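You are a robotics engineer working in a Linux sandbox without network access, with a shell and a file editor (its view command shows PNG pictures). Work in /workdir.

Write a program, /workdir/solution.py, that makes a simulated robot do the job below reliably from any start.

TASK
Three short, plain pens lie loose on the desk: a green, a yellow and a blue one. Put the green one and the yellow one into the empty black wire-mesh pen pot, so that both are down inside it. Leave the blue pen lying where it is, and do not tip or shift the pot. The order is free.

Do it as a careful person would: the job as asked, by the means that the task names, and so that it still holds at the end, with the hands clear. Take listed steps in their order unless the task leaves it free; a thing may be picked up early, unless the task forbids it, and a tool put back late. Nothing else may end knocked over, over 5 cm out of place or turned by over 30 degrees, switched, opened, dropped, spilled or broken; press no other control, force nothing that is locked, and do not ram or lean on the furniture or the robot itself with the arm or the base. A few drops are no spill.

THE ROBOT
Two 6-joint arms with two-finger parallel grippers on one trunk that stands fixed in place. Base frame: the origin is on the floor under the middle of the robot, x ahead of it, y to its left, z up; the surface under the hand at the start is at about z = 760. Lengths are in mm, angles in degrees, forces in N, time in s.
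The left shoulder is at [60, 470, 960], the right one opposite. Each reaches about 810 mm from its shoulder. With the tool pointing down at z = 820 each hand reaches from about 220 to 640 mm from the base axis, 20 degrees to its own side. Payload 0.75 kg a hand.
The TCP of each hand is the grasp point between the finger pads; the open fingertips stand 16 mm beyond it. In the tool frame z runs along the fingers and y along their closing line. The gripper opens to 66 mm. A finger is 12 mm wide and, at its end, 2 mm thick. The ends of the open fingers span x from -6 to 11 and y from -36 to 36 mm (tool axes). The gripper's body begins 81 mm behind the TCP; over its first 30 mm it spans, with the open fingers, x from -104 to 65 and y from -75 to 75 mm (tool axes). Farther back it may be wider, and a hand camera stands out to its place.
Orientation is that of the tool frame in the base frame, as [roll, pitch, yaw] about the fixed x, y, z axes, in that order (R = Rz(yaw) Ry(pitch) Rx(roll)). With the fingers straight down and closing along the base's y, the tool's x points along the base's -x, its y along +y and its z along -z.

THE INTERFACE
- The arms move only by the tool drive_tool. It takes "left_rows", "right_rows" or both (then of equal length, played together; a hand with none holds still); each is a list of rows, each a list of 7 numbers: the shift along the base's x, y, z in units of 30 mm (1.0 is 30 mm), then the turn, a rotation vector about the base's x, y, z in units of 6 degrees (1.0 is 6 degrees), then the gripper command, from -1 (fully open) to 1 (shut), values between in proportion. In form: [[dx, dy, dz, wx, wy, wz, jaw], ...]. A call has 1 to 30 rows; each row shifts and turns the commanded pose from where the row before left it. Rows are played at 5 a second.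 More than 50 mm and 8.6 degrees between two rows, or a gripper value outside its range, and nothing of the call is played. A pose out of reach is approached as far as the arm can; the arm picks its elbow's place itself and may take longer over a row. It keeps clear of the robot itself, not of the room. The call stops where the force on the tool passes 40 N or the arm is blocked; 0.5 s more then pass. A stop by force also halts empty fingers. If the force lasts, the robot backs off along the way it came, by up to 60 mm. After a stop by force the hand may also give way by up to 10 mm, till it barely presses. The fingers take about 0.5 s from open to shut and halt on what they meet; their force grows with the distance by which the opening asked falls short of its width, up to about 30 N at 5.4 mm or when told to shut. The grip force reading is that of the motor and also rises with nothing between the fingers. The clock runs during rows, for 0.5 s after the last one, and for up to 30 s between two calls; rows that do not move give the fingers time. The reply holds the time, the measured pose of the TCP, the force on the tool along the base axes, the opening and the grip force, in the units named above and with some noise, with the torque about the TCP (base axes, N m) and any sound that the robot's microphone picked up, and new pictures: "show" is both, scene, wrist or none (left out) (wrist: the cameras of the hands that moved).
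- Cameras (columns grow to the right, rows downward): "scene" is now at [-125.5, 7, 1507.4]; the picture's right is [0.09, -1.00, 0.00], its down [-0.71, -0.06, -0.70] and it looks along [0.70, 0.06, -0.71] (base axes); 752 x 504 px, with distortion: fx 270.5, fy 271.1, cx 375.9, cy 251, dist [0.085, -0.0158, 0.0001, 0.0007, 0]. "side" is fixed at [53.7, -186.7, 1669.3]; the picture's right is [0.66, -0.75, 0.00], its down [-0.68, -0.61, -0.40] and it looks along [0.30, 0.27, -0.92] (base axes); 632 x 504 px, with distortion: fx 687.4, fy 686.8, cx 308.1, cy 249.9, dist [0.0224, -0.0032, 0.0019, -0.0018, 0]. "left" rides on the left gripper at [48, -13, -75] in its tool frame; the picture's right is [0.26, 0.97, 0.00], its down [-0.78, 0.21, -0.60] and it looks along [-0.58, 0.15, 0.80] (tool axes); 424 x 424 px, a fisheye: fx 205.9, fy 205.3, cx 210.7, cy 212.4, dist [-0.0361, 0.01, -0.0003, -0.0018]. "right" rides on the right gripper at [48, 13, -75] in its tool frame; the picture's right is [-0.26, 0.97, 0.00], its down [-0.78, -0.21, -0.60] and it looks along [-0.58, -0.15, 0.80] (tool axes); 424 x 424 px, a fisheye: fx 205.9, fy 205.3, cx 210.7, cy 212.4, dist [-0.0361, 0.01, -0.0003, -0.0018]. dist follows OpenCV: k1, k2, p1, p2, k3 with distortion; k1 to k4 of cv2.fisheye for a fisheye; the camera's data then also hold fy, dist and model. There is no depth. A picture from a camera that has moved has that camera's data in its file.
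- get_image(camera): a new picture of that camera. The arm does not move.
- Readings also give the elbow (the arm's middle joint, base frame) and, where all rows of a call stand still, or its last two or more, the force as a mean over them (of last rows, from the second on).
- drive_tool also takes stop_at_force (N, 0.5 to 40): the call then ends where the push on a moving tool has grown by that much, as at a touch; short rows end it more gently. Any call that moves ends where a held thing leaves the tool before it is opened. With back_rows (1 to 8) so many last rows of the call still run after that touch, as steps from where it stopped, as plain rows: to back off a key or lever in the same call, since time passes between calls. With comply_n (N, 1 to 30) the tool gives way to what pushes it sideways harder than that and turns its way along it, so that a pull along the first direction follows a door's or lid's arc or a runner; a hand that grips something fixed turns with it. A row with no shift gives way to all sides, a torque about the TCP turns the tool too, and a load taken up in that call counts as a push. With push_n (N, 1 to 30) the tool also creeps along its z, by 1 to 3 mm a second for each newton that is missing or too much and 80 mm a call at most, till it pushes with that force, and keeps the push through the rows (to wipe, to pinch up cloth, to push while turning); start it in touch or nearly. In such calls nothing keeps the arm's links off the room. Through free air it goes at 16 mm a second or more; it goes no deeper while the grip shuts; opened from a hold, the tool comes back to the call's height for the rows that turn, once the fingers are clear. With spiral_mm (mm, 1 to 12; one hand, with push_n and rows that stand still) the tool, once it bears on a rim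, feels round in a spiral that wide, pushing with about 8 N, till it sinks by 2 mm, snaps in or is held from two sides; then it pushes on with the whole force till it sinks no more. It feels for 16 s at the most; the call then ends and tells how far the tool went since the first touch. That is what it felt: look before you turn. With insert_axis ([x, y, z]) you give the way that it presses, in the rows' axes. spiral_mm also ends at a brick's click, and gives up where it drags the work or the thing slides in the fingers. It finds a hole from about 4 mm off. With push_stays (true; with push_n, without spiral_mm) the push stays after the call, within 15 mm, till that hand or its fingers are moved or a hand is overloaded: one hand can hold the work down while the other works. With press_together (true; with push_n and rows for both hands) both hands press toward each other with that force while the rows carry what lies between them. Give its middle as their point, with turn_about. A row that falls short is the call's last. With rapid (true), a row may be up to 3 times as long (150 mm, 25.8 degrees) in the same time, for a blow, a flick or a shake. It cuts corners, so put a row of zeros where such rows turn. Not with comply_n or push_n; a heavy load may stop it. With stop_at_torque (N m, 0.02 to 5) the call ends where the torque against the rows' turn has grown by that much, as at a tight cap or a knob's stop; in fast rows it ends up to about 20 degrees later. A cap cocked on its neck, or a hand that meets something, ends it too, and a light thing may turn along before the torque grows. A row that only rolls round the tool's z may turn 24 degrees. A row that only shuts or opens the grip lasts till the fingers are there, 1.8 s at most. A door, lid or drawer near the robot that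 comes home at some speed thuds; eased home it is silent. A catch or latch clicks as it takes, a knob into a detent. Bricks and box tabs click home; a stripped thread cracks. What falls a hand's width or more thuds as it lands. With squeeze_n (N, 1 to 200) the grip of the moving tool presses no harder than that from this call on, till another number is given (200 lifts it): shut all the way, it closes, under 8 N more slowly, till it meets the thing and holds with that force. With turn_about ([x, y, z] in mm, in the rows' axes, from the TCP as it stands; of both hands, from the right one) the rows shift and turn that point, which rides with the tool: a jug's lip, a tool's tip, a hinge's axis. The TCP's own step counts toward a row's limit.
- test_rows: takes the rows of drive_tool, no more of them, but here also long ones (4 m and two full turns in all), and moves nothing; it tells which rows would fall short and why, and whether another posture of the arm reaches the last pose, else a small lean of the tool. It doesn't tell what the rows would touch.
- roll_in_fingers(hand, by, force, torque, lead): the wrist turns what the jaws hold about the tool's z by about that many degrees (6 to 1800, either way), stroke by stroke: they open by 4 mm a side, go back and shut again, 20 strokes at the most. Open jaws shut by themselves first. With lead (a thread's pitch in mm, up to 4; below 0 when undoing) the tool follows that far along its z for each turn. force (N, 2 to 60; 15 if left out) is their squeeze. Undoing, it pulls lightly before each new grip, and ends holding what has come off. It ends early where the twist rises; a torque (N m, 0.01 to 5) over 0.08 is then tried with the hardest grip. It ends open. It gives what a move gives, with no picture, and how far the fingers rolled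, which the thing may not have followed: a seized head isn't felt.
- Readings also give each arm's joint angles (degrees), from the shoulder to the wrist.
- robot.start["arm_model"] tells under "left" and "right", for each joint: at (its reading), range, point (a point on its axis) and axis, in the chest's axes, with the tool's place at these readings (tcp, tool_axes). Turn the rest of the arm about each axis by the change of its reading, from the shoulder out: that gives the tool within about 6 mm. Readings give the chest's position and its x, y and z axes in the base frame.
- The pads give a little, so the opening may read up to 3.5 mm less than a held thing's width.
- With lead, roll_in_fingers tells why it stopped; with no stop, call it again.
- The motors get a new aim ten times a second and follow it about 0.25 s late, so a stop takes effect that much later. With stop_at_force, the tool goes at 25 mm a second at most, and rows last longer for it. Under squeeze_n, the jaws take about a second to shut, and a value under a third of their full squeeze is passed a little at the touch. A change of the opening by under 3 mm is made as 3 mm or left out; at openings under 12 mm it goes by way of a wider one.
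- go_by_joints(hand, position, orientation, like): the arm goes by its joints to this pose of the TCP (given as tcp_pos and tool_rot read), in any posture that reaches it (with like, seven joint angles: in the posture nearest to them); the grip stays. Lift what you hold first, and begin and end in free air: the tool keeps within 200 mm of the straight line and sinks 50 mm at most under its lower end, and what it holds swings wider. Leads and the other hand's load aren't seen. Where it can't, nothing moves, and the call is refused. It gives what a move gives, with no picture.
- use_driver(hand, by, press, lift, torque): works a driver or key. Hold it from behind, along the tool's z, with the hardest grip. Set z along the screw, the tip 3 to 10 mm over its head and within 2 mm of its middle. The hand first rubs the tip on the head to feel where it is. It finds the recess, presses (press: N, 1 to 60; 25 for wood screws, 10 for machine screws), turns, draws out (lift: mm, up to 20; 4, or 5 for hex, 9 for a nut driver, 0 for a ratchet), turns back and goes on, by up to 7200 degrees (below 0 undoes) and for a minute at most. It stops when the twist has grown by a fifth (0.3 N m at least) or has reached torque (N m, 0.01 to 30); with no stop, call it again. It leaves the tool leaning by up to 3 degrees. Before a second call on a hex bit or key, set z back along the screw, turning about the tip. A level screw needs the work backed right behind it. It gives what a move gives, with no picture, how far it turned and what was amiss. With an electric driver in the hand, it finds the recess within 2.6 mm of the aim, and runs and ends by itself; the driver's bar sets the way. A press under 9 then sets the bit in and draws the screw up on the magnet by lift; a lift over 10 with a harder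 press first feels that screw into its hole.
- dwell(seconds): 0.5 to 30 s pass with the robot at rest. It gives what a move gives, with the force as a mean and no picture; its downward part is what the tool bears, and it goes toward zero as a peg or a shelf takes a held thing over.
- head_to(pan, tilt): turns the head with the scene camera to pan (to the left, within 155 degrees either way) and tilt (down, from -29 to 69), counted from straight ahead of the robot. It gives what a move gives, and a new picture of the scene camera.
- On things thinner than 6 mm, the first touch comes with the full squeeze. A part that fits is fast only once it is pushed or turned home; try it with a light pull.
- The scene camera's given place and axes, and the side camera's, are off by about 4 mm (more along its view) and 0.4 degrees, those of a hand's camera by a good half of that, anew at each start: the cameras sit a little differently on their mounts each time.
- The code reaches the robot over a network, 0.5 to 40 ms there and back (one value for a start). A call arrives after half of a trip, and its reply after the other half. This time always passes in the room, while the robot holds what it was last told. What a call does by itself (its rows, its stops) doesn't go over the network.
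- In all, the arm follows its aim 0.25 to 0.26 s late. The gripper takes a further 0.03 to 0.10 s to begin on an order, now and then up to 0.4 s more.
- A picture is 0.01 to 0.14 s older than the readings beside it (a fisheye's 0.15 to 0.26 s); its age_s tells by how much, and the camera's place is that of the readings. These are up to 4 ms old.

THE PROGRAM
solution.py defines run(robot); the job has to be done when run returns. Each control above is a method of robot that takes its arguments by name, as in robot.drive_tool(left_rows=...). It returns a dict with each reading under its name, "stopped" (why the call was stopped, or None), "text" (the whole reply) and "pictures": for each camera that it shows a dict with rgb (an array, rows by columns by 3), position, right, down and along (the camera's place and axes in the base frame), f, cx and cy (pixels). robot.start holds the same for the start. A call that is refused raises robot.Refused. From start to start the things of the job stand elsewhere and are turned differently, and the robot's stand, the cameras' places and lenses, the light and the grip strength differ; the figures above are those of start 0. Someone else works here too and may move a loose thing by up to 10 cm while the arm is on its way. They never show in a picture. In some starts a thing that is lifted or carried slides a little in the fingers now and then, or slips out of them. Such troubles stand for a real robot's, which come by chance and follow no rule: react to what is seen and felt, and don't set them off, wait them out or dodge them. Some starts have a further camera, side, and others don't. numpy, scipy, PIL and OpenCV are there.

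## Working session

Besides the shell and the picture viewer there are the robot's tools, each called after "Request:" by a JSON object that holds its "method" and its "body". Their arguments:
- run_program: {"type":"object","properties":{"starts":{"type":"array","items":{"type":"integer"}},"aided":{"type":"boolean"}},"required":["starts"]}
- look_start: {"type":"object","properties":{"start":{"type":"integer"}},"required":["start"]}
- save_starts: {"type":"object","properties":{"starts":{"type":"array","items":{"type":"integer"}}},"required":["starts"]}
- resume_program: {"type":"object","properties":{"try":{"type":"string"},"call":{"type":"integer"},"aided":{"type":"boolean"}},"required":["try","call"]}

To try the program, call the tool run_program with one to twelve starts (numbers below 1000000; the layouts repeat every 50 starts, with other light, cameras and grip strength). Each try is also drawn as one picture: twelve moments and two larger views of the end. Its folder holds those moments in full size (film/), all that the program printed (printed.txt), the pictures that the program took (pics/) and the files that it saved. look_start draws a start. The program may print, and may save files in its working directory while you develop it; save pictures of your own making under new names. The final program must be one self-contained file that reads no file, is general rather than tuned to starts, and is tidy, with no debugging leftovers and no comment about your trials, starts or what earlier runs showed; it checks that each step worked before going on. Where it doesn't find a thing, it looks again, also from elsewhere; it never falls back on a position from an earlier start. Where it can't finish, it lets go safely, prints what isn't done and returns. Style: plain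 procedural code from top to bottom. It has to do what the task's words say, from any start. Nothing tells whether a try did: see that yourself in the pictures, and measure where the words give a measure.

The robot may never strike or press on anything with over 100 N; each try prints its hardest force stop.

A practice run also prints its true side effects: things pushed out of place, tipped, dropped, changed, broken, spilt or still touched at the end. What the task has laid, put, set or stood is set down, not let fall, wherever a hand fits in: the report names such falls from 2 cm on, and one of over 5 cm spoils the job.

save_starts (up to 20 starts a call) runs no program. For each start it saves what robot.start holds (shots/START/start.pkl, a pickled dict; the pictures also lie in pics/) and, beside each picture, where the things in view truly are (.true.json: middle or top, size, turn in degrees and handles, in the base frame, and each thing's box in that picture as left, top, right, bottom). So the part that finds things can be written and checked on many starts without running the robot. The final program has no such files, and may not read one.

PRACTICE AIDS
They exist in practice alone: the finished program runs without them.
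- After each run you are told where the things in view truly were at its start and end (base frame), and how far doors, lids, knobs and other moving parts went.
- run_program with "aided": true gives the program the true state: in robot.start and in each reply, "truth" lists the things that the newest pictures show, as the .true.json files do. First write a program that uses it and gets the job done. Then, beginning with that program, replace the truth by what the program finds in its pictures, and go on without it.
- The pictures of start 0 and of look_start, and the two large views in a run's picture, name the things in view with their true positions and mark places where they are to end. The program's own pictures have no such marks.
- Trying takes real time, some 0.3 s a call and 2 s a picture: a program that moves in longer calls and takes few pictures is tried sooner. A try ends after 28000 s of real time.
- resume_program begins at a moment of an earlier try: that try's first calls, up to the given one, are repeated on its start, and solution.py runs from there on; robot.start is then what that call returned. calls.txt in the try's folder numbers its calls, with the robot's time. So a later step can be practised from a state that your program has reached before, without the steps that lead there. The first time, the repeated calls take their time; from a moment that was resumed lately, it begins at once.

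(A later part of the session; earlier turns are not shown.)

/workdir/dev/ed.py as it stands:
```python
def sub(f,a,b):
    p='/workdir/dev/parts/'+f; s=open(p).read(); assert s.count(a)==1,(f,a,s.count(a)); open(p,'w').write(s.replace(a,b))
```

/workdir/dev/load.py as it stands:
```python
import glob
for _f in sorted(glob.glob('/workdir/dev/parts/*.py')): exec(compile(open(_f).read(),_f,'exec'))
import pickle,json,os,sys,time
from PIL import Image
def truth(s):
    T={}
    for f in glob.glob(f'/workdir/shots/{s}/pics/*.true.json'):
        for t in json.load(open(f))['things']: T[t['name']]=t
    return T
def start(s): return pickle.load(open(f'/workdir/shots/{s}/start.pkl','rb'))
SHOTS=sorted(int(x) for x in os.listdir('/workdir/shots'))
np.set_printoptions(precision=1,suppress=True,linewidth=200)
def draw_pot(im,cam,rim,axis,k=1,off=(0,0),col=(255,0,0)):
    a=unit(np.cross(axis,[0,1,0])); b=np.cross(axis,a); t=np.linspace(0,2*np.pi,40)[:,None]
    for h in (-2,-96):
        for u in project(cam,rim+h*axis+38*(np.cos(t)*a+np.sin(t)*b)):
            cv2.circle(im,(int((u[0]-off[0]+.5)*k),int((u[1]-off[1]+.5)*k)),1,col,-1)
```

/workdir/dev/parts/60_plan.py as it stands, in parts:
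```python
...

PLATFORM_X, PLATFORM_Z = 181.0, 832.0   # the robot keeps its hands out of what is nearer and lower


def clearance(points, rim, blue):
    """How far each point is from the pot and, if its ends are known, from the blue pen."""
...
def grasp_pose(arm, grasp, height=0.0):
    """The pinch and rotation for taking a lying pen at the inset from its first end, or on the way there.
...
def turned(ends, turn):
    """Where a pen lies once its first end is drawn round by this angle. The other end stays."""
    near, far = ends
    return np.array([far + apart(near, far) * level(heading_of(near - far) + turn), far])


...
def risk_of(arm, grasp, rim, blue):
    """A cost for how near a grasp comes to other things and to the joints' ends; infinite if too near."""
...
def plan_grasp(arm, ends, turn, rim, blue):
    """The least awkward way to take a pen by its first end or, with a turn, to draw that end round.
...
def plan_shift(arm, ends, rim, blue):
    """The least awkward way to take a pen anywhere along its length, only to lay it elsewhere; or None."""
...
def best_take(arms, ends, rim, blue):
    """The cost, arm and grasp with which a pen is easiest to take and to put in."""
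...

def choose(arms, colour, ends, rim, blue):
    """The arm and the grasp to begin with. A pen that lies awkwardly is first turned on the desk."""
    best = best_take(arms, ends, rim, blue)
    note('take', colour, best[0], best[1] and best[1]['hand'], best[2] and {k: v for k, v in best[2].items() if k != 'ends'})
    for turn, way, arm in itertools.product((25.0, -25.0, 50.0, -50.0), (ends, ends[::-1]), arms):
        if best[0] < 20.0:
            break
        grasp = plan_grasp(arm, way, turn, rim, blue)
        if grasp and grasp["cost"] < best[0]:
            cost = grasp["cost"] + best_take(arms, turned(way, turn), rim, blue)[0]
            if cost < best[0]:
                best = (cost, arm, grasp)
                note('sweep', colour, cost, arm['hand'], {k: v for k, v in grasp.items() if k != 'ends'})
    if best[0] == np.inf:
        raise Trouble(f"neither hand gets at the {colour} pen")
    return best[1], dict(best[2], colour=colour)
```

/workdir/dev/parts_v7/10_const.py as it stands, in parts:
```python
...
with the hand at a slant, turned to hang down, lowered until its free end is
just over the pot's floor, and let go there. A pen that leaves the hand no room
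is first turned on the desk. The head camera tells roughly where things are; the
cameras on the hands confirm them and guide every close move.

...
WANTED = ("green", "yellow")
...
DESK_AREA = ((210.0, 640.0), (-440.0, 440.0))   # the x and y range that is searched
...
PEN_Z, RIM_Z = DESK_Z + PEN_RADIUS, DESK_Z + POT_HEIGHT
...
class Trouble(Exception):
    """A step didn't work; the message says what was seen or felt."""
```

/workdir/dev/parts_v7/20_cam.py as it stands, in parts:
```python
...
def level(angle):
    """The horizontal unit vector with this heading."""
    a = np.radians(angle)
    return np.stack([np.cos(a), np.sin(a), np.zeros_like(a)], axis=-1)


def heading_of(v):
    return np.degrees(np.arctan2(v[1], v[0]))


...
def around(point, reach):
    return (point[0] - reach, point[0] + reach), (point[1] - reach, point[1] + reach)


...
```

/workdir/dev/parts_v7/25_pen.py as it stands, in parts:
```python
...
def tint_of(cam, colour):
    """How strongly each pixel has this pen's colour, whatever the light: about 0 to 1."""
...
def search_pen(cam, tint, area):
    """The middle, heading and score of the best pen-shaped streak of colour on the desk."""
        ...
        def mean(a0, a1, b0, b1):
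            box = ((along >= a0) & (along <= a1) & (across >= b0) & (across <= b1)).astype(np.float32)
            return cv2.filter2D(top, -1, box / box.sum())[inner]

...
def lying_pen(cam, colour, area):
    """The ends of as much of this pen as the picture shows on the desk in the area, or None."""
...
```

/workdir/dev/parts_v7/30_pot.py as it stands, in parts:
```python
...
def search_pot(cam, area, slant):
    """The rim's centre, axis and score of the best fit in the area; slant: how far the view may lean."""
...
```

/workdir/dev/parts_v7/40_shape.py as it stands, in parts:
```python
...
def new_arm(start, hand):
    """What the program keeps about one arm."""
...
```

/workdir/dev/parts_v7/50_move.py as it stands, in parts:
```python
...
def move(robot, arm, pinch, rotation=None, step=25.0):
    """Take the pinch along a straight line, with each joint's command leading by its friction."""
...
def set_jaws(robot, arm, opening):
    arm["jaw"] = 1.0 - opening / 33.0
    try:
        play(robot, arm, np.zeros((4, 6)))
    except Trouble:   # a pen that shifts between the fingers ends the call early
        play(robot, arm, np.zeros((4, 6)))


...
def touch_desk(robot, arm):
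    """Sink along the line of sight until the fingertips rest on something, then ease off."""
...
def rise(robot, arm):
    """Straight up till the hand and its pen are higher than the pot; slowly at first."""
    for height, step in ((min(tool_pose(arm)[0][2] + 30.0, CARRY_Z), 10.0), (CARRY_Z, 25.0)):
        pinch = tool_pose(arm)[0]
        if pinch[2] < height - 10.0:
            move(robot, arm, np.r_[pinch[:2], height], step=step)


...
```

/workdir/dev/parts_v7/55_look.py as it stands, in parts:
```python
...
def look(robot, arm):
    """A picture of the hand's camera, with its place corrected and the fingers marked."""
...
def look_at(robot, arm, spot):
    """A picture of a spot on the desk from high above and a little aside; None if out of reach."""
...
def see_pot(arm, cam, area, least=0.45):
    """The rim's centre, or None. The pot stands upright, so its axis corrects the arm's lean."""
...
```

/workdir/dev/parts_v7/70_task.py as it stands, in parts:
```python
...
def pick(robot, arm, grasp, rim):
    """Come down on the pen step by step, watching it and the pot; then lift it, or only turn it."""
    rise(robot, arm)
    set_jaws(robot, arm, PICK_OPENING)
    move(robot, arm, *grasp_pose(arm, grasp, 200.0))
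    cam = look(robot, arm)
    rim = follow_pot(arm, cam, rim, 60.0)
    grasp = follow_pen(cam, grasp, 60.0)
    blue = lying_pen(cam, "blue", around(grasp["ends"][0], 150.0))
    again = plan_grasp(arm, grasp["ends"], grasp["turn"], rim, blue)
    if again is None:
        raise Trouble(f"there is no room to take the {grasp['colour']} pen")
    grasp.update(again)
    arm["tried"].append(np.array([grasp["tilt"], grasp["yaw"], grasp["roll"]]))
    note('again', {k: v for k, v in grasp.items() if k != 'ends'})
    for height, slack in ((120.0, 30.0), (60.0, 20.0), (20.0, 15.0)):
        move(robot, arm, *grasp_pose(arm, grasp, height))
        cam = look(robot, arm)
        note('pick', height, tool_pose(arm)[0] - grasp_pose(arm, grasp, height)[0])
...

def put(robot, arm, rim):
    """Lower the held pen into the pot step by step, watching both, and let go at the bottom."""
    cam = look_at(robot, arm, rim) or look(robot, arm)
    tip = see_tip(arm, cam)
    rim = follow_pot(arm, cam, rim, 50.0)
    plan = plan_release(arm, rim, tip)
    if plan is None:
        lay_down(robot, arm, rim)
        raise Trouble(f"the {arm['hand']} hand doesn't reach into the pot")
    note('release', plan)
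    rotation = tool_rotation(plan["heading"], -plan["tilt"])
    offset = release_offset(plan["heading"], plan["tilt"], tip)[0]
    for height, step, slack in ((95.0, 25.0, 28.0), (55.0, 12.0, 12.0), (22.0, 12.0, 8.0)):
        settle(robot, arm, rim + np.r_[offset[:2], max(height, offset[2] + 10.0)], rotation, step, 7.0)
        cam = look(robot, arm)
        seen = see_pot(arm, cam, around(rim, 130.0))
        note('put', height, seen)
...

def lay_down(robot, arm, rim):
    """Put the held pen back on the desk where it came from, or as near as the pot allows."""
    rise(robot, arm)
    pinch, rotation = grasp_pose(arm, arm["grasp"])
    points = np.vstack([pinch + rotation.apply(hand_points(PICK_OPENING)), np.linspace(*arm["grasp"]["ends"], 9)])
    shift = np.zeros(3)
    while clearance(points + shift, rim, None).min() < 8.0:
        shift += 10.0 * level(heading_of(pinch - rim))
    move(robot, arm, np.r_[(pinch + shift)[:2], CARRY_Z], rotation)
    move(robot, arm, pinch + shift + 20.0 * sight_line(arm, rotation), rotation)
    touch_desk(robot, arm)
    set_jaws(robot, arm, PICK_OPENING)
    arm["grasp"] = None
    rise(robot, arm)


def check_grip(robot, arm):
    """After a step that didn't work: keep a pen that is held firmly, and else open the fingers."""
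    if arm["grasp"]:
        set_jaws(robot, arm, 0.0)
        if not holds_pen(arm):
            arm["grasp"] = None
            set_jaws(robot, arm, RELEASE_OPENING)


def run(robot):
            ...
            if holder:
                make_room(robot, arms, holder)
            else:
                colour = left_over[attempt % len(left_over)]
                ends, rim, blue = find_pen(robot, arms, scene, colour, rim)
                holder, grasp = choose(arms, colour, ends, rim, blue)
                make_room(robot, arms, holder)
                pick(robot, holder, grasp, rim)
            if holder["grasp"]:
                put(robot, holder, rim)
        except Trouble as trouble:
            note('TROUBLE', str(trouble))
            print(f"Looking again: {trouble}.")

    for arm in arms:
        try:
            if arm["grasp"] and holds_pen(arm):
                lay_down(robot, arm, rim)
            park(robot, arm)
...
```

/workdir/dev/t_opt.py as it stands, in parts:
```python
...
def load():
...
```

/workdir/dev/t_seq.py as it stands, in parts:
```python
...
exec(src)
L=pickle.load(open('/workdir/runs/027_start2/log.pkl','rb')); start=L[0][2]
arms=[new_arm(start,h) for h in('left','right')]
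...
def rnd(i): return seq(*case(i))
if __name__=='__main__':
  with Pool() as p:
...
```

View /workdir/start0/pics/000_side.png

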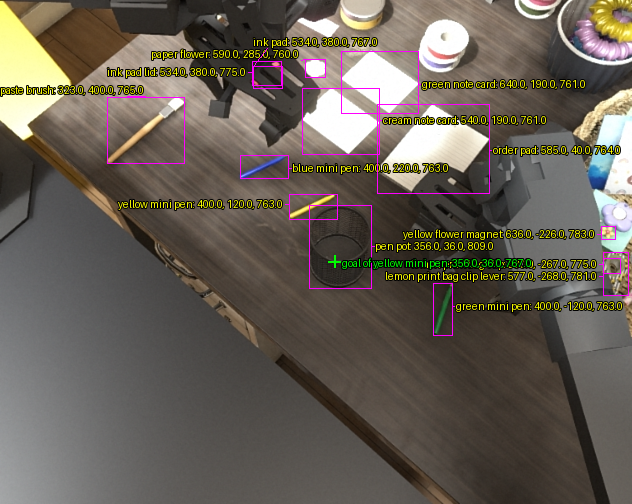

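```bash
cd /workdir && cat dev/parts/20_cam.py dev/parts/25_pen.py dev/parts/30_pot.py
```

```text
# ---------------------------------------------------------------- pictures

def unit(v):
    return v / (np.linalg.norm(v, axis=-1, keepdims=True) + 1e-12)


def level(angle):
    """The horizontal unit vector with this heading."""
    a = np.radians(angle)
    return np.stack([np.cos(a), np.sin(a), np.zeros_like(a)], axis=-1)


def heading_of(v):
    return np.degrees(np.arctan2(v[1], v[0]))


def apart(a, b):
    """The distance between places, seen from above."""
    return np.linalg.norm((a - b)[..., :2], axis=-1)


def around(point, reach):
    return (point[0] - reach, point[0] + reach), (point[1] - reach, point[1] + reach)


def grid_over(area, step, z):
    (x0, x1), (y0, y1) = area
    x, y = np.meshgrid(np.arange(x0, x1, step), np.arange(y0, y1, step), indexing="ij")
    return np.stack([x, y, np.full_like(x, z)], axis=-1)


def project(cam, points):
    """Pixels of points in a picture."""
    q = (points - cam["position"]) @ np.array([cam["right"], cam["down"], cam["along"]]).T
    x, y, z = q[..., 0], q[..., 1], q[..., 2]
    k = cam.get("dist", np.zeros(5))
    if cam.get("model") == "fisheye":
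        r = np.hypot(x, y) + 1e-9
        angle = np.minimum(np.arctan2(r, z), 1.4)
        s = angle * np.polyval([k[3], k[2], k[1], k[0], 1.0], angle ** 2) / r
        a, b = x * s, y * s
    else:
        x, y = x / np.maximum(z, 1.0), y / np.maximum(z, 1.0)
        r2 = np.minimum(x * x + y * y, 3.0)
        s = np.polyval([k[4], k[1], k[0], 1.0], r2)
        a = x * s + 2 * k[2] * x * y + k[3] * (r2 + 2 * x * x)
        b = y * s + 2 * k[3] * x * y + k[2] * (r2 + 2 * y * y)
    return np.stack([cam["cx"] + cam["f"] * a, cam["cy"] + cam.get("fy", cam["f"]) * b], axis=-1)


def sample(cam, image, points):
    """Values of an image at a 2-D array of points; NaN where the camera doesn't see them."""
    uv = project(cam, points).astype(np.float32)
    values = cv2.remap(image, uv, None, cv2.INTER_LINEAR, borderValue=(np.nan,) * 4)
    if cam.get("model") == "fisheye":
        values[np.hypot(uv[..., 0] - cam["cx"], uv[..., 1] - cam["cy"]) > 0.495 * len(image)] = np.nan
    return values


def shade_of(cam, gap):
    """Log brightness, blurred to suit samples that lie gap pixels from an edge."""
    grey = cam["rgb"].astype(np.float32).mean(axis=2)
    return cv2.GaussianBlur(np.log(grey + 8.0), (0, 0), 0.55 * gap)


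def across_line(cam, points, tangent):
    """At points of a line: the direction that crosses it in the picture, and a pixel's size."""
    sight = points - cam["position"]
    return unit(np.cross(tangent, sight)), np.linalg.norm(sight, axis=-1, keepdims=True) / cam["f"]


def edge_contrast(cam, shade, points, tangent, outward, gap):
    """How much brighter it is gap pixels from a line on its outward side than on the other."""
    normal, pixel = across_line(cam, points, tangent)
    step = gap * pixel * normal * np.sign(np.sum(normal * outward, axis=-1, keepdims=True))
    return sample(cam, shade, points + step) - sample(cam, shade, points - step)


def climb(scores_of, guesses, spread, per_pixel, gaps):
    """The parameters near the guesses that score best, and their score; evolved from coarse to fine."""
    random, kept = np.random.default_rng(0), 200
    tries = random.normal(np.repeat(guesses, 3000 // len(guesses), axis=0), spread)
    for gap in gaps:
        scores = scores_of(tries, gap)
        for _ in range(22):
            order = np.argsort(-scores)[:kept]
            a, b, c = tries[random.choice(order, (3, kept))]
            new = random.normal(a + random.uniform(0.1, 0.8, (kept, 1)) * (b - c), gap / 4 * np.array(per_pixel))
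            tries, scores = np.vstack([tries[order], new]), np.r_[scores[order], scores_of(new, gap)]
    return tries[np.argsort(-scores)[:10]].mean(axis=0), float(scores.max())


# ---------------------------------------------------------------- seeing a pen

def tint_of(cam, colour):
    """How strongly each pixel has this pen's colour, whatever the light: about 0 to 1."""
    rgb = cv2.GaussianBlur(cam["rgb"].astype(np.float32), (0, 0), 0.6)
    bright = rgb.mean(axis=2)
    plain = (bright > 25) & (bright < 200) & (np.ptp(rgb, axis=2) < 0.6 * bright)
    if plain.any():
        rgb /= np.median(rgb[plain] / bright[plain][:, None], axis=0)
    r, g, b = rgb[..., 0], rgb[..., 1], rgb[..., 2]
    excess = {"green": g - np.maximum(r, 0.7 * b + 0.3 * r),
              "yellow": np.minimum(r, g) - b - 0.5 * np.maximum(g - r, 0.0),
              "blue": b - np.maximum(r, g)}[colour]
    return np.maximum(excess, 0.0) / (rgb.max(axis=2) + 25.0)


def search_pen(cam, tint, area):
    """The middle, heading and score of the best pen-shaped streak of colour on the desk."""
    step, margin = 2.0, 60.0
    (x0, x1), (y0, y1) = area
    grid = grid_over(((x0 - margin, x1 + margin), (y0 - margin, y1 + margin)), step, PEN_Z)
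    top = np.nan_to_num(sample(cam, tint, grid))
    x, y = np.meshgrid(*[np.arange(-margin, margin + 1, step)] * 2, indexing="ij")
    inner = (slice(int(margin / step), -int(margin / step)),) * 2
    best = (grid[0, 0], 0.0, -1.0)
    for angle in np.arange(0.0, 180.0, 6.0):
        c, s, _ = level(angle)
        along, across = x * c + y * s, y * c - x * s

        def mean(a0, a1, b0, b1):
            box = ((along >= a0) & (along <= a1) & (across >= b0) & (across <= b1)).astype(np.float32)
            return cv2.filter2D(top, -1, box / box.sum())[inner]

        body = np.minimum(mean(-34, 0, -2.5, 2.5), mean(0, 34, -2.5, 2.5))
        beside = np.maximum(mean(-40, 40, 9, 20), mean(-40, 40, -20, -9))
        beyond = np.maximum(mean(48, 60, -3, 3), mean(-60, -48, -3, 3))
        score = body - 2 * beside - beyond
        if score.max() > best[2]:
            best = (grid[inner].reshape(-1, 3)[score.argmax()], angle, float(score.max()))
    return best


def trace_pen(cam, tint, middle, angle):
    """The blunt and the pointed end of the streak near a rough middle and heading, or None."""
    along, across = np.arange(-70.0, 70.1, 0.5), np.arange(-9.0, 9.1, 0.5)
    for _ in range(3):
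        d, n = level(angle), level(angle + 90.0)
        strip = np.nan_to_num(sample(cam, tint, middle + along[:, None, None] * d + across[:, None] * n))
        core = cv2.blur(strip[:, np.abs(across) <= 4].max(axis=1)[:, None], (1, 3))
        strength = np.median(core[np.abs(along) < 30])
        on = cv2.morphologyEx((core > 0.5 * strength).astype(np.uint8), cv2.MORPH_CLOSE, np.ones((17, 1)))
        runs = cv2.connectedComponents(on)[1][:, 0]
        if strength <= 0 or on.sum() < 40:
            return None
        run = runs == 1 + np.argmax(np.bincount(runs)[1:])
        weight = np.maximum(strip[run] - 0.4 * strength, 0.0) + 1e-6
        mass = weight.sum(axis=1)
        slope, offset = np.polyfit(along[run], weight @ across / mass, 1, w=np.sqrt(mass))
        ends = np.array([middle + a * d + (offset + slope * a) * n for a in along[run][[0, -1]]])
        middle, angle = ends.mean(axis=0), heading_of(ends[1] - ends[0])
    width = np.sum(strip[run] > 0.5 * strip[run].max(axis=1, keepdims=True), axis=1)
    return ends if width[1:9].sum() > width[-9:-1].sum() else ends[::-1]


def lying_pen(cam, colour, area):
    """The ends of as much of this pen as the picture shows on the desk in the area, or None."""
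    tint = tint_of(cam, colour)
    middle, angle, score = search_pen(cam, tint, area)
    ends = trace_pen(cam, tint, middle, angle) if score > 0.15 else None
    note('   pen', colour, score, None if ends is None else (ends[0], apart(*ends), heading_of(ends[1] - ends[0])))
    return ends


def is_whole(ends):
    return ends is not None and 0.78 * PEN_LENGTH < apart(*ends) < 1.15 * PEN_LENGTH


def pen_in_pot(cam, colour, rim):
    """Whether a picture from above shows this pen's colour within the hoop at the pot's foot.

    Only there the desk doesn't show through the pot.
    """
    hoop = grid_over(around(rim, POT_RADIUS), 1.0, rim[2] - POT_HEIGHT + 9.5)
    tint = np.nan_to_num(sample(cam, tint_of(cam, colour), hoop))
    note('   inside', colour, [int(np.sum((tint > t) & (apart(hoop, rim) < POT_RADIUS - 4.0))) for t in (0.06, 0.09, 0.12, 0.16, 0.2)])
    return np.sum((tint > 0.16) & (apart(hoop, rim) < POT_RADIUS - 4.0)) > 30


# ---------------------------------------------------------------- seeing the pot

# The upright faces of the hoops at the pot's rim and foot: radius, and top and
# bottom counted from the rim. The camera sees the outer face on the near side only.
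INNER_FACES = ((37.5, 0.0, -7.0), (38.0, -88.5, -95.0))
OUTER_FACES = ((40.0, 0.0, -7.0), (41.0, -88.5, -98.0))


def pot_scores(cam, middles, axes, gap):
    """How well pots with these middles and axes fit a picture, from -1 to 1.

    The hoops' faces are darker than what borders them, and the mesh is darker
    than the desk along its two flanks.
    """
    shade = shade_of(cam, gap)
    if "fingers" in cam:
        shade[cam["fingers"]] = np.nan
    axes = axes[:, None]
    rims = middles[:, None] + POT_HEIGHT / 2 * axes
    view = cam["position"] - rims
    toward = view - np.sum(view * axes, axis=-1, keepdims=True) * axes
    flank = np.arccos(np.minimum(MESH_RADIUS / np.linalg.norm(toward, axis=-1, keepdims=True), 1.0))
    toward = unit(toward)
    across = np.cross(axes, toward)
    far = np.pi + (np.pi - flank) * np.linspace(-0.9, 0.9, 20)[:, None]
    near = flank * np.linspace(-0.85, 0.85, 10)[:, None]

    contrasts, weights = [], []
    for angle, faces in ((far, INNER_FACES), (near, OUTER_FACES)):
        out = np.cos(angle) * toward + np.sin(angle) * across
        for radius, top, bottom in faces:
            points = rims + (top + bottom) / 2 * axes + radius * out
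            normal, pixel = across_line(cam, points, np.cross(axes, out))
            half = np.abs(np.sum(normal * axes, axis=-1, keepdims=True)) * (top - bottom) / 2
            for way in (normal, -normal):
                contrasts.append(sample(cam, shade, points + (half + gap * pixel) * way)
                                 - sample(cam, shade, points + np.maximum(half - gap * pixel, 0.0) * way))
                weights.append(np.tanh(half / pixel)[..., 0])
    for angle in (flank, -flank):
        out = np.cos(angle) * toward + np.sin(angle) * across
        points = rims + np.linspace(-14.0, -82.0, 10)[:, None] * axes + MESH_RADIUS * out
        contrasts.append(edge_contrast(cam, shade, points, axes, out, gap))
        weights.append(np.ones(points.shape[:2]))
    votes, weights = np.tanh(np.hstack(contrasts) / 0.1), np.hstack(weights)
    seen = np.sum(weights * np.isfinite(votes), axis=1)
    return np.nansum(weights * votes, axis=1) / np.maximum(seen, 0.9 * weights.sum(axis=1))


def search_pot(cam, area, slant):
    """The rim's centre, axis and score of the best fit in the area; slant: how far the view may lean."""
    height, slope = DESK_Z + POT_HEIGHT / 2, np.radians(slant)

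    def scores_of(tries, gap):
        strays = np.sum((tries[:, 3:] / slope) ** 2, axis=1) + ((tries[:, 2] - height) / 9.0) ** 2
        return pot_scores(cam, tries[:, :3], unit(np.c_[tries[:, 3:], np.ones(len(tries))]), gap) - 0.01 * strays

    middles = grid_over(area, 5.0, height).reshape(-1, 3)
    upright = np.c_[middles, np.zeros((len(middles), 2))]
    gap = float(np.clip(4.0 * cam["f"] / np.linalg.norm(middles.mean(axis=0) - cam["position"]), 1.3, 4.0))
    scores = np.concatenate([scores_of(part, gap) for part in np.array_split(upright, len(upright) // 3000 + 1)])
    best, score = climb(scores_of, upright[np.argsort(-scores)[:100]], [4.0, 4.0, 7.0, slope, slope],
                        [1.0, 1.0, 2.0, slope / 4, slope / 4], (max(0.7 * gap, 1.3), 1.3))
    axis = unit(np.r_[best[3:], 1.0])
    return best[:3] + POT_HEIGHT / 2 * axis, axis, score


def pot_in_view(cam, rim):
    """Whether a pot in this place would show nearly whole in a hand's picture."""
    hoops = rim + POT_RADIUS * level(np.arange(0.0, 360.0, 18.0)) - np.array([0.0, POT_HEIGHT])[:, None, None] * UP
    return np.mean(sample(cam, cam["fingers"].astype(np.float32), hoops) == 0.0) > 0.9
```

```bash
cd /workdir && cat > dev/t_shift.py <<'E'
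import sys,pickle,numpy as np,itertools,glob,time
from multiprocessing import Pool
src=''.join(open(f).read() for f in sorted(glob.glob('/workdir/dev/parts/*.py')))
def note(*a): pass
def note_gap(g,gap): g['gap']=gap
exec(src.replace('return best[1], dict(best[2], colour=colour)','return best[1], dict(best[2], colour=colour, total=best[0])'))
L=pickle.load(open('/workdir/runs/027_start2/log.pkl','rb')); start=L[0][2]
arms=[new_arm(start,h) for h in('left','right')]
pen=lambda x,y,a: np.array([x,y,PEN_Z])+np.array([-38,38])[:,None]*level(a)
def case(i):
    if i==0: return pen(361,198,-59.),np.array([356,54,RIM_Z]),pen(400,220,-20.)
    r=np.random.default_rng(i)
    while True:
        oy=r.choice([-50,0,50]); px=r.choice([400,450])
        rim=np.array([px+r.uniform(-85,3),oy+r.uniform(-60,60),RIM_Z])
        blue=pen(px,oy+220,-20.)
        c=rim+r.uniform(45,190)*level(r.uniform(0,360))
        e=pen(c[0],c[1],r.uniform(0,360))
        pts=np.linspace(*e,17)
        if clearance(pts,rim,blue).min()>3.6 and px-160<pts[:,0].min() and pts[:,0].max()<px+90: return e,rim,blue
def one(i):
    e,rim,blue=case(i); t=time.time()
    try: c=choose(arms,'green',e,rim,blue)[1]['total']
    except Trouble: c=np.inf
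    t=time.time()-t
    G=[(g['cost'],a['hand'],g['inset'],g['tilt'],g['roll'],g['gap']) for a in arms for w in (e,e[::-1]) for g in [plan_shift(a,w,rim,blue)] if g]
    return c,min(G) if G else None,t
if __name__=='__main__':
  with Pool() as p:
    O=p.map(one,range(int(sys.argv[1])))
    pickle.dump(O,open('/workdir/dev/shift.pkl','wb'))
    c=np.array([o[0] for o in O]); print(np.histogram(np.minimum(c,999),[0,20,30,40,50,60,80,100,998,1000])); print('time',np.percentile([o[2] for o in O],[50,90,100]))
    for i,o in enumerate(O):
        if o[0]>55:
            e,rim,blue=case(i); pts=np.linspace(*e,17)
            print(i,'c%.0f'%o[0],'pot',rim[:2].round(),'pen',e.mean(0)[:2].round(),round(heading_of(e[1]-e[0])%180),'potgap %.0f bluegap %.0f'%(clearance(pts,rim,None).min(),clearance(pts,rim+999,blue).min()),o[1] and [round(float(x)) if not isinstance(x,str) else x for x in o[1]])
E
OMP_NUM_THREADS=1 OPENBLAS_NUM_THREADS=1 timeout 570 python3 dev/t_shift.py 160
```

```text
(array([60, 50, 20,  8, 10,  4,  1,  0,  7]), array([   0,   20,   30,   40,   50,   60,   80,  100,  998, 1000]))
time [4.10781801 5.22111104 6.31618047]
0 c85 pot [356.  54.] pen [361. 198.] 121 potgap 74 bluegap 17 [9, 'left', 55, 12, 0, 16]
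11 cinf pot [359. -38.] pen [388.   2.] 154 potgap 8 bluegap 155 None
19 c59 pot [446. -54.] pen [ 450. -112.] 165 potgap 15 bluegap 314 None
28 cinf pot [443.  32.] pen [490.  47.] 119 potgap 9 bluegap 124 None
40 c75 pot [426.  53.] pen [406.   3.] 152 potgap 13 bluegap 210 None
65 c59 pot [361. -65.] pen [434. -93.] 34 potgap 24 bluegap 227 None
74 cinf pot [451.  85.] pen [478. 124.] 145 potgap 8 bluegap 114 None
76 c60 pot [450. -83.] pen [486.   6.] 20 potgap 36 bluegap 139 None
79 cinf pot [398. -20.] pen [368. -62.] 153 potgap 11 bluegap 221 None
82 cinf pot [342.  54.] pen [276.  47.] 129 potgap 15 bluegap 189 None
112 c64 pot [435. 108.] pen [480. 218.] 112 potgap 55 bluegap 7 [6, 'left', 45, 24, 0, 18]
114 c55 pot [360.  47.] pen [393.  98.] 4 potgap 9 bluegap 103 None
127 cinf pot [437.  22.] pen [482.  -4.] 65 potgap 12 bluegap 223 None
144 c59 pot [370. -74.] pen [354. -18.] 26 potgap 18 bluegap 179 None
153 cinf pot [366.  50.] pen [412.  43.] 84 potgap 6 bluegap 125 None
159 c80 pot [416.  33.] pen [503.  28.] 138 potgap 22 bluegap 200 None
```

```bash
cd /workdir && cat > dev/t_land.py <<'E'
import glob,pickle,numpy as np
np.set_printoptions(precision=0,suppress=True)
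for run in sorted(glob.glob('/workdir/runs/0[2-4]*')):
    try: L=pickle.load(open(run+'/log.pkl','rb'))
    except Exception: continue
    N=[k for n,k,r in L if n=='note']
    for i,k in enumerate(N):
        if k[0]=='TROUBLE' and ('leav' in k[1] or 'left the' in k[1] or 'fingers' in k[1] and 'missed' not in k[1] or 'held' in k[1] or 'slip' in k[1]):
            col=None; pot=None; out=None
            prev=[j for j in N[:i] if j[0]=='take']
            if not prev: continue
            col=prev[-1][1]
            was=[j for j in N[:i] if j[0]=='   pen' and j[1]==col and j[3]]
            for j in N[i+1:]:
                if j[0]=='   pot' and j[3]>0.5: pot=j[1]
                if j[0]=='   pen' and j[1]==col and j[3] and j[3][1]>60: out=j[3]
                if j[0]=='take' and j[1]==col: 
                    if out is not None and pot is not None:
                        a=np.radians(out[2]); pts=out[0][:2]+np.linspace(0,out[1],17)[:,None]*[np.cos(a),np.sin(a)]
                        w=was[-1][3]; a=np.radians(w[2]); wm=w[0][:2]+38*np.array([np.cos(a),np.sin(a)])
                        print(run.split('/')[-1],col,k[1][-50:],'| was',wm,'now',pts.mean(0),'potgap %.0f'%(np.linalg.norm(pts-pot[:2],axis=1).min()-40),'cost %.0f'%j[2])
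                    break
E
python3 dev/t_land.py
```

```text
032_start302 yellow e tool; the commanded pose is now the measured one | was [452. 131.] now [410. 159.] potgap 59 cost 21
```

```bash
cd /workdir && ls runs | awk -F_ '{print $1}' | uniq -c | tr '\n' ' '; echo; for r in runs/03[5-7]* runs/044*; do if [ -s $r/printed.txt ] && grep -q "Looking again" $r/printed.txt; then echo $r; cat $r/printed.txt | cut -c1-220; fi; done; ls runs/044_start1025
```

```text
      1 002       2 003       1 006       1 007       6 008       1 009       1 010       1 011       5 012       1 013       1 014       1 015       1 016       4 017       2 018       4 019       6 020       6 021       6 022      10 023       8 024       8 025      10 026       7 027       7 028       6 029       8 030       4 031       8 032       1 033      10 034      10 035      10 036      10 037       1 038       1 039       1 040       1 041       1 042       5 043      10 044 
runs/035_start25
Looking again: the left arm stopped: stopped in row 4 (left hand): the held thing left the tool; the commanded pose is now the measured one.
Done: the green and the yellow pen are in the pot.
runs/035_start27
Looking again: the left arm stopped: stopped in row 9 (left hand): the held thing left the tool; the commanded pose is now the measured one.
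Done: the green and the yellow pen are in the pot.
runs/036_start32
Looking again: the right arm stopped: stopped in row 5 (right hand): the held thing left the tool; the commanded pose is now the measured one.
Done: the green and the yellow pen are in the pot.
runs/037_start42
Looking again: the left hand stays 15 mm from its place.
Done: the green and the yellow pen are in the pot.
runs/044_start1005
Looking again: the pot isn't seen where it was.
Done: the green and the yellow pen are in the pot.
runs/044_start1017
Looking again: the left arm stopped: stopped in row 5 (left hand): the held thing left the tool; the commanded pose is now the measured one.
Done: the green and the yellow pen are in the pot.
runs/044_start1025
Looking again: the left arm stopped: stopped in row 7 (left hand): the held thing left the tool; the commanded pose is now the measured one.
Looking again: neither hand gets at the yellow pen.
Looking again: neither hand gets at the yellow pen.
Looking again: neither hand gets at the yellow pen.
Looking again: neither hand gets at the yellow pen.
Looking again: neither hand gets at the yellow pen.
Looking again: neither hand gets at the yellow pen.
Looking again: there is no room to take the yellow pen.
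Looking again: neither hand gets at the yellow pen.
Looking again: neither hand gets at the yellow pen.
Looking again: neither hand gets at the yellow pen.
Looking again: neither hand gets at the yellow pen.
Not done: the yellow pen isn't seen in the pot.
runs/044_start1042
Looking again: the right arm stopped: stopped in row 6 (right hand): the held thing left the tool; the commanded pose is now the measured one.
Looking again: the left arm stopped: stopped in row 5 (left hand): the held thing left the tool; the commanded pose is now the measured one.
Done: the green and the yellow pen are in the pot.
calls.txt
film
film.png
pics
printed.txt
solution.py
```

```bash
cd /workdir && for r in 035_start25 035_start27 036_start32 044_start1017 044_start1025 044_start1042; do echo == $r; grep -n -B3 -A1 "left the tool" runs/$r/calls.txt | cut -c1-200; done; head -5 runs/044_start1025/calls.txt | cut -c1-200; ls runs/044_start1025/pics | head -20; cat dev/t_slip3.py | head -40
```

```text
== 035_start25
== 035_start27
== 036_start32
== 044_start1017
== 044_start1025
== 044_start1042
1 5.2 s drive_tool
2 6.5 s drive_tool
3 6.5 s get_image
4 8.0 s drive_tool
5 8.0 s get_image
000_left.json
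000_left.png
000_right.json
000_right.png
000_scene.json
000_scene.png
000_side.json
000_side.png
004_left.json
004_left.png
006_left.json
006_left.png
012_right.json
012_right.png
014_right.json
014_right.png
020_scene.json
020_scene.png
022_right.json
022_right.png
exec(open('/workdir/dev/load.py').read())
import glob
for d in sorted(glob.glob('/workdir/runs/0*')):
    rn=int(d.split('/')[-1][:3])
    if rn<28: continue
    L=pickle.load(open(d+'/log.pkl','rb'))
    for i,(n,k,r) in enumerate(L):
        if n=='note' and k[0]=='again': g=k[1]
        if n=='note' and k[0]=='shut' and abs(g['yaw'])<15 and (g['roll'] or len(sys.argv)>1 or any(x[0]=='note' and x[1][0]=='STOPPED' for x in L[i:i+6])):
            idx=[j for j in range(i-3,i+8) if L[j][0]=='drive_tool']; idx=[j for j in idx if j<i][-1:]+[j for j in idx if j>i][:2]
            o=[]
            for j in idx:
                kk,r=L[j][1:]; h='left' if 'left_rows' in kk else 'right'
                R=Rotation.from_euler('xyz',r[h+'_tool_rot'],degrees=True); p=r[h+'_tcp_pos']+R.apply(PINCH)
                t={t['name']:t for t in r['truth']}.get(g['colour']+' mini pen')
                o.append('w%.1f f%.0f z%.0f pen %s%s'%(r[h+'_grip_width'],r[h+'_gripper_force'],p[2],t and t['foot_top_z'],' STOP' if r['stopped'] else ''))
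            print(d.split('/')[-1].replace('_start','/'),'t%d y%d r%d'%(g['tilt'],g['yaw'],g['roll']),' | '.join(o))
```

```bash
cd /workdir && cat > dev/t_land2.py <<'E'
import glob,json,numpy as np,sys
from PIL import Image
src=''.join(open(f).read() for f in sorted(glob.glob('/workdir/dev/parts/*.py')))
def note(*a): pass
exec(src)
np.set_printoptions(precision=0,suppress=True)
for r in '035_start25 035_start27 036_start32 044_start1017 044_start1025 044_start1042'.split():
    print('==',r)
    for f in sorted(glob.glob(f'/workdir/runs/{r}/pics/*_scene.png'))[1:5]:
        j=json.load(open(f[:-3]+'json')); cam={k:(np.array(v) if isinstance(v,list) else v) for k,v in j.items()}
        cam['rgb']=np.array(Image.open(f).convert('RGB'))
        o=[search_pen(cam,tint_of(cam,c),DESK_AREA) for c in ('green','yellow','blue')]
        print(f.split('/')[-1],'pot',search_pot(cam,DESK_AREA,0.5)[0][:2],*['%s %s %d (%.2f)'%(c,m[:2],a,s) for c,(m,a,s) in zip('gyb',o)])
E
python3 dev/t_land2.py
```

```text
== 035_start25
020_scene.png pot [365.  48.] g [ 408. -130.] 18 (0.24) y [408. 114.] 162 (0.25) b [408. 216.] 162 (0.29)
074_scene.png pot [366.  48.] g [422.  76.] 18 (0.20) y [408. 114.] 162 (0.25) b [408. 216.] 162 (0.29)
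107_scene.png pot [366.  47.] g [422.  76.] 18 (0.19) y [418. 128.] 138 (0.21) b [408. 216.] 162 (0.30)
152_scene.png pot [366.  47.] g [422.  76.] 18 (0.20) y [428. 162.] 132 (0.19) b [408. 216.] 162 (0.30)
== 035_start27
021_scene.png pot [433.  14.] g [ 452. -136.] 18 (0.22) y [448. 110.] 162 (0.21) b [452. 210.] 162 (0.34)
076_scene.png pot [434.  13.] g [444.   8.] 48 (0.10) y [452. 108.] 162 (0.21) b [452. 210.] 162 (0.34)
116_scene.png pot [434.  13.] g [444.   8.] 54 (0.09) y [494. 138.] 24 (0.27) b [452. 210.] 162 (0.33)
149_scene.png pot [434.  13.] g [454.  16.] 42 (0.08) y [490. 152.] 0 (0.28) b [452. 210.] 162 (0.33)
== 036_start32
020_scene.png pot [464. -56.] g [ 444. -120.] 18 (0.29) y [444. 122.] 162 (0.35) b [446. 222.] 162 (0.41)
062_scene.png pot [466. -58.] g [ 438. -124.] 24 (0.28) y [444. 122.] 162 (0.33) b [446. 222.] 162 (0.43)
116_scene.png pot [466. -57.] g [ 442. -122.] 24 (0.29) y [478. -56.] 132 (0.12) b [446. 222.] 162 (0.42)
165_scene.png pot [465. -58.] g [494. -62.] 36 (0.17) y [474. -52.] 138 (0.10) b [446. 222.] 162 (0.41)
== 044_start1017
020_scene.png pot [378.   4.] g [436. -74.] 18 (0.25) y [442. 170.] 162 (0.23) b [442. 270.] 162 (0.35)
056_scene.png pot [377.   4.] g [464. -92.] 60 (0.20) y [440. 170.] 162 (0.22) b [438. 272.] 162 (0.34)
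098_scene.png pot [377.   4.] g [462. -94.] 60 (0.19) y [392. 210.] 96 (0.12) b [438. 272.] 162 (0.34)
148_scene.png pot [380.   3.] g [400.   8.] 36 (0.15) y [392. 206.] 90 (0.12) b [438. 272.] 162 (0.34)
== 044_start1025
020_scene.png pot [357.  63.] g [ 394. -112.] 18 (0.21) y [398. 128.] 162 (0.28) b [398. 228.] 162 (0.28)
075_scene.png pot [355.  62.] g [372.  70.] 48 (0.10) y [398. 128.] 162 (0.27) b [398. 228.] 162 (0.29)
109_scene.png pot [356.  62.] g [370.  68.] 48 (0.09) y [406. 144.] 138 (0.24) b [398. 228.] 162 (0.28)
151_scene.png pot [355.  62.] g [370.  68.] 54 (0.09) y [360. 204.] 120 (0.24) b [394. 230.] 162 (0.28)
== 044_start1042
020_scene.png pot [418. -34.] g [ 408. -112.] 18 (0.29) y [408. 134.] 162 (0.29) b [410. 234.] 162 (0.34)
064_scene.png pot [417. -34.] g [ 402. -114.] 18 (0.29) y [412. 132.] 162 (0.30) b [410. 234.] 162 (0.36)
106_scene.png pot [417. -34.] g [ 402. -114.] 18 (0.29) y [366. 140.] 0 (0.31) b [410. 234.] 162 (0.36)
157_scene.png pot [418. -33.] g [440. -32.] 36 (0.14) y [366. 140.] 0 (0.32) b [410. 234.] 162 (0.36)
```

```bash
cd /workdir && cat > dev/t_hard.py <<'E'
import sys
exec(open('/workdir/dev/t_shift.py').read().split("if __name__")[0])
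def explore(i):
    global PICK_OPENING
    e,rim,blue=case(i); out=[]
    for op in (22.,16.):
        PICK_OPENING=op; best=[]
        for arm,way in itertools.product(arms,(e,e[::-1])):
            for inset,tilt,yaw,roll in itertools.product((7.,12.),(12.,26.,38.),(0.,-15.,15.,-30.,30.),(0.,-12.,12.,-20.,20.)):
                g={'ends':way,'turn':0.,'tilt':tilt,'yaw':yaw,'roll':roll,'inset':inset}
                # no swing check: the pen is only dragged
                c=risk_of(arm,g,rim,blue)
                if c<np.inf: best.append((round(c),arm['hand'][0],inset,tilt,yaw,roll,round(g['gap'])))
        out.append((op,len(best),sorted(best)[:3]))
    return out
if __name__=='__main__':
  with Pool() as p:
    I=[11,28,74,79,82,127,153,19,40,114,159]
    for i,o in zip(I,p.map(explore,I)):
        print(i); [print('   ',x) for x in o]
E
OMP_NUM_THREADS=1 OPENBLAS_NUM_THREADS=1 timeout 570 python3 dev/t_hard.py
```

```text
11
    (22.0, 0, [])
    (16.0, 0, [])
28
    (22.0, 0, [])
    (16.0, 0, [])
74
    (22.0, 0, [])
    (16.0, 0, [])
79
    (22.0, 5, [(16, 'l', 7.0, 38.0, -30.0, 20.0, 7), (21, 'l', 7.0, 26.0, -15.0, 20.0, 5), (21, 'l', 7.0, 38.0, -15.0, 12.0, 5)])
    (16.0, 11, [(13, 'l', 7.0, 38.0, -30.0, 20.0, 8), (14, 'l', 7.0, 26.0, -15.0, 20.0, 8), (15, 'l', 7.0, 38.0, -15.0, 12.0, 7)])
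82
    (22.0, 0, [])
    (16.0, 1, [(35, 'r', 12.0, 38.0, -30.0, -20.0, 4)])
127
    (22.0, 4, [(21, 'r', 7.0, 38.0, -15.0, 20.0, 5), (23, 'r', 7.0, 38.0, 0.0, 12.0, 5), (24, 'r', 7.0, 38.0, 0.0, 20.0, 4)])
    (16.0, 10, [(13, 'r', 7.0, 38.0, -15.0, 20.0, 8), (15, 'r', 7.0, 38.0, 0.0, 12.0, 7), (16, 'r', 7.0, 38.0, 0.0, 20.0, 7)])
153
    (22.0, 0, [])
    (16.0, 0, [])
19
    (22.0, 0, [])
    (16.0, 0, [])
40
    (22.0, 0, [])
    (16.0, 5, [(19, 'l', 7.0, 38.0, 0.0, 20.0, 6), (21, 'l', 7.0, 38.0, -15.0, 20.0, 5), (24, 'l', 12.0, 38.0, 0.0, 20.0, 4)])
114
    (22.0, 0, [])
    (16.0, 0, [])
159
    (22.0, 2, [(9, 'r', 12.0, 38.0, -30.0, -20.0, 18), (10, 'r', 7.0, 38.0, -30.0, -20.0, 23)])
    (16.0, 2, [(9, 'r', 12.0, 38.0, -30.0, -20.0, 18), (10, 'r', 7.0, 38.0, -30.0, -20.0, 23)])
```

```bash
cd /workdir && python3 - <<'E'
exec(open('dev/ed.py').read())
sub('60_plan.py','''def choose(arms, colour, ends, rim, blue):
    """The arm and the grasp to begin with. A pen that lies awkwardly is first turned on the desk."""
''','''def plan_place(arms, arm, rim, blue, other):
    """The held pen's grasp as it will be where the pen is best laid down: nearby, clear and easy to take."""
    ends = arm["grasp"]["ends"]
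    middle, best = ends.mean(axis=0), (np.inf, arm["grasp"])
    free_x = min(middle[0], rim[0]), max(middle[0], rim[0] + 30.0)   # between the desk's edge and its crowded side
    shifts = [np.zeros(3)] + [far * level(bearing) for far in (40.0, 80.0, 120.0) for bearing in range(0, 360, 45)]
    for shift, turn in itertools.product(shifts, (0.0, 40.0, -40.0)):
        there = middle + shift + Rotation.from_euler("z", turn, degrees=True).apply(ends - middle)
        gap = min(clearance(np.linspace(*there, 9), rim, pen).min() for pen in (blue, other))
        cost = np.linalg.norm(shift) / 10 + abs(turn) / 20
        if gap < 30.0 or cost >= best[0] or not free_x[0] - 1.0 < middle[0] + shift[0] < free_x[1] + 1.0:
            continue
        grasp = dict(arm["grasp"], ends=there)
        cost += risk_of(arm, grasp, rim, blue)
        if cost < best[0]:
            cost += np.clip(best_take(arms, there, rim, blue)[0] - 15.0, 0.0, 50.0)
        if cost < best[0]:
            best = (cost, grasp)
    note('place', best[0], best[1]['ends'].mean(axis=0), heading_of(best[1]['ends'][1] - best[1]['ends'][0]))
    return best[1]


def choose(arms, colour, ends, rim, blue):
    """The arm and the grasp to begin with. A pen that lies awkwardly is first turned, or else laid elsewhere."""
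''')
sub('60_plan.py','''    if best[0] == np.inf:
        raise Trouble(f"neither''','''    for way, arm in itertools.product((ends, ends[::-1]), arms):
        grasp = plan_shift(arm, way, rim, blue) if best[0] > SHIFT_COST else None
        if grasp and grasp["cost"] + SHIFT_COST < best[0]:
            best = (grasp["cost"] + SHIFT_COST, arm, grasp)
            note('shift', colour, best[0], arm['hand'], {k: v for k, v in grasp.items() if k != 'ends'})
    if best[0] == np.inf:
        raise Trouble(f"neither''')
sub('60_plan.py','''PLATFORM_X, PLATFORM_Z = 181.0, 832.0   # the robot keeps its hands out of what is nearer and lower
''','''PLATFORM_X, PLATFORM_Z = 181.0, 832.0   # the robot keeps its hands out of what is nearer and lower
SHIFT_COST = 45.0                       # of laying a pen elsewhere and taking it anew
''')
sub('70_task.py','''    again = plan_grasp(arm, grasp["ends"], grasp["turn"], rim, blue)
''','''    if grasp["shift"]:
        again = plan_shift(arm, grasp["ends"], rim, blue)
    else:
        again = plan_grasp(arm, grasp["ends"], grasp["turn"], rim, blue)
''')
s=open('dev/parts/70_task.py').read()
a=s.index('def lay_down'); b=s.index('def check_grip')
s=s[:a]+'''def lay_down(robot, arms, arm, rim):
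    """Put the held pen on a free part of the desk near where it came from."""
    spot = arm["grasp"]["ends"].mean(axis=0)
    cam = look_at(robot, arm, spot) or look(robot, arm)
    seen = see_pot(arm, cam, around(rim, 130.0), 0.55)
    others = [lying_pen(cam, colour, around(spot, 200.0)) for colour in ("blue", *WANTED)
              if colour != arm["grasp"]["colour"]]
    grasp = plan_place(arms, arm, rim if seen is None else seen, *others)
    rise(robot, arm)
    for height in (200.0, 60.0, 15.0):
        move(robot, arm, *grasp_pose(arm, grasp, height))
    touch_desk(robot, arm)
    set_jaws(robot, arm, PICK_OPENING)
    arm["grasp"] = None
    rise(robot, arm)


'''+s[b:]
open('dev/parts/70_task.py','w').write(s)
sub('70_task.py','def put(robot, arm, rim):','def put(robot, arms, arm, rim):')
sub('70_task.py','''        lay_down(robot, arm, rim)
        raise''','''        lay_down(robot, arms, arm, rim)
        raise''')
sub('70_task.py','''            if holder["grasp"]:
                put(robot, holder, rim)
''','''            if holder["grasp"] and holder["grasp"]["shift"]:
                lay_down(robot, arms, holder, rim)
            elif holder["grasp"]:
                put(robot, arms, holder, rim)
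''')
sub('70_task.py','''                lay_down(robot, arm, rim)
            park''','''                lay_down(robot, arms, arm, rim)
            park''')
sub('10_const.py','''just over the pot's floor, and let go there. A pen that leaves the hand no room
is first turned on the desk. The head camera tells roughly where things are; the
cameras on the hands confirm them and guide every close move.''','''just over the pot's floor, and let go there. A pen that leaves the hand no room
is first turned on the desk or laid elsewhere. The head camera tells roughly where
things are; the cameras on the hands confirm them and guide every close move.''')
E
cat > dev/t_place.py <<'E'
import sys
exec(open('/workdir/dev/t_shift.py').read().split("if __name__")[0])
def seq(i):
    e,rim,blue=case(i); out=[]
    for k in range(6):
        try: arm,g=choose(arms,'green',e,rim,blue)
        except Trouble: return out+['XXX']
        out.append('%s%s%d/%d/%d i%d g%d c%d'%(arm['hand'][0],'S:' if g['shift'] else 'T%d:'%g['turn'] if g['turn'] else '',g['tilt'],g['yaw'],g['roll'],g['inset'],min(g['gap'],99),g['total']))
        if g['shift']:
            arm['grasp']=g; t=time.time(); e2=plan_place(arms,arm,rim,blue,None)['ends']; arm['grasp']=None
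            out.append('%s->%s %d->%d %.0fs'%(e.mean(0)[:2].round(),e2.mean(0)[:2].round(),heading_of(g['ends'][1]-g['ends'][0]),heading_of(e2[1]-e2[0]),time.time()-t)); e=e2
        elif not g['turn']: return out
        else: e=turned(g['ends'],g['turn'])
    return out+['LOOP']
if __name__=='__main__':
  with Pool() as p:
    I=range(int(sys.argv[1]),int(sys.argv[2])); O=p.map(seq,I)
    import collections
    print(collections.Counter((o[-1] if o[-1] in('XXX','LOOP') else 'ok',len(o)) for o in O))
    for i,o in zip(I,O):
        if o[-1] in('XXX','LOOP') or any('S:' in x for x in o):
            e,rim,blue=case(i); pts=np.linspace(*e,17)
            print(i,'pot',rim[:2].round(),'pen',e.mean(0)[:2].round(),round(heading_of(e[1]-e[0])%180),'potgap %.0f bluegap %.0f'%(clearance(pts,rim,None).min(),clearance(pts,rim+999,blue).min()),' -> '.join(o))
E
python3 - <<'E'
import re
p='/workdir/dev/t_shift.py'; s=open(p).read()
s=s.replace("        c=rim+r.uniform(45,190)*level(r.uniform(0,360))\n","        c=rim+r.uniform(45,190)*level(r.uniform(0,360))\n        if i>=1000: c=np.array([px,oy+r.choice([-120,120,120]),0])+r.normal(0,38,3)\n")
open(p,'w').write(s)
E
OMP_NUM_THREADS=1 OPENBLAS_NUM_THREADS=1 timeout 570 sh -c 'python3 dev/t_place.py 0 2; python3 dev/t_place.py 1000 1130'
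```

```text
Counter({('ok', 3): 1, ('ok', 2): 1})
0 pot [356.  54.] pen [361. 198.] 121 potgap 74 bluegap 17 lS:12/0/0 i55 g16 c53 -> [361. 198.]->[361. 318.] -59->-59 1s -> l38/-10/0 i9 g38 c10
Counter({('ok', 1): 83, ('ok', 2): 44, ('ok', 3): 2, ('ok', 4): 1})
1119 pot [432.  99.] pen [471. 195.] 27 potgap 39 bluegap 45 lS:0/0/8 i15 g16 c59 -> [471. 195.]->[443. 224.] -152->167 1s -> l38/10/0 i9 g23 c10
```

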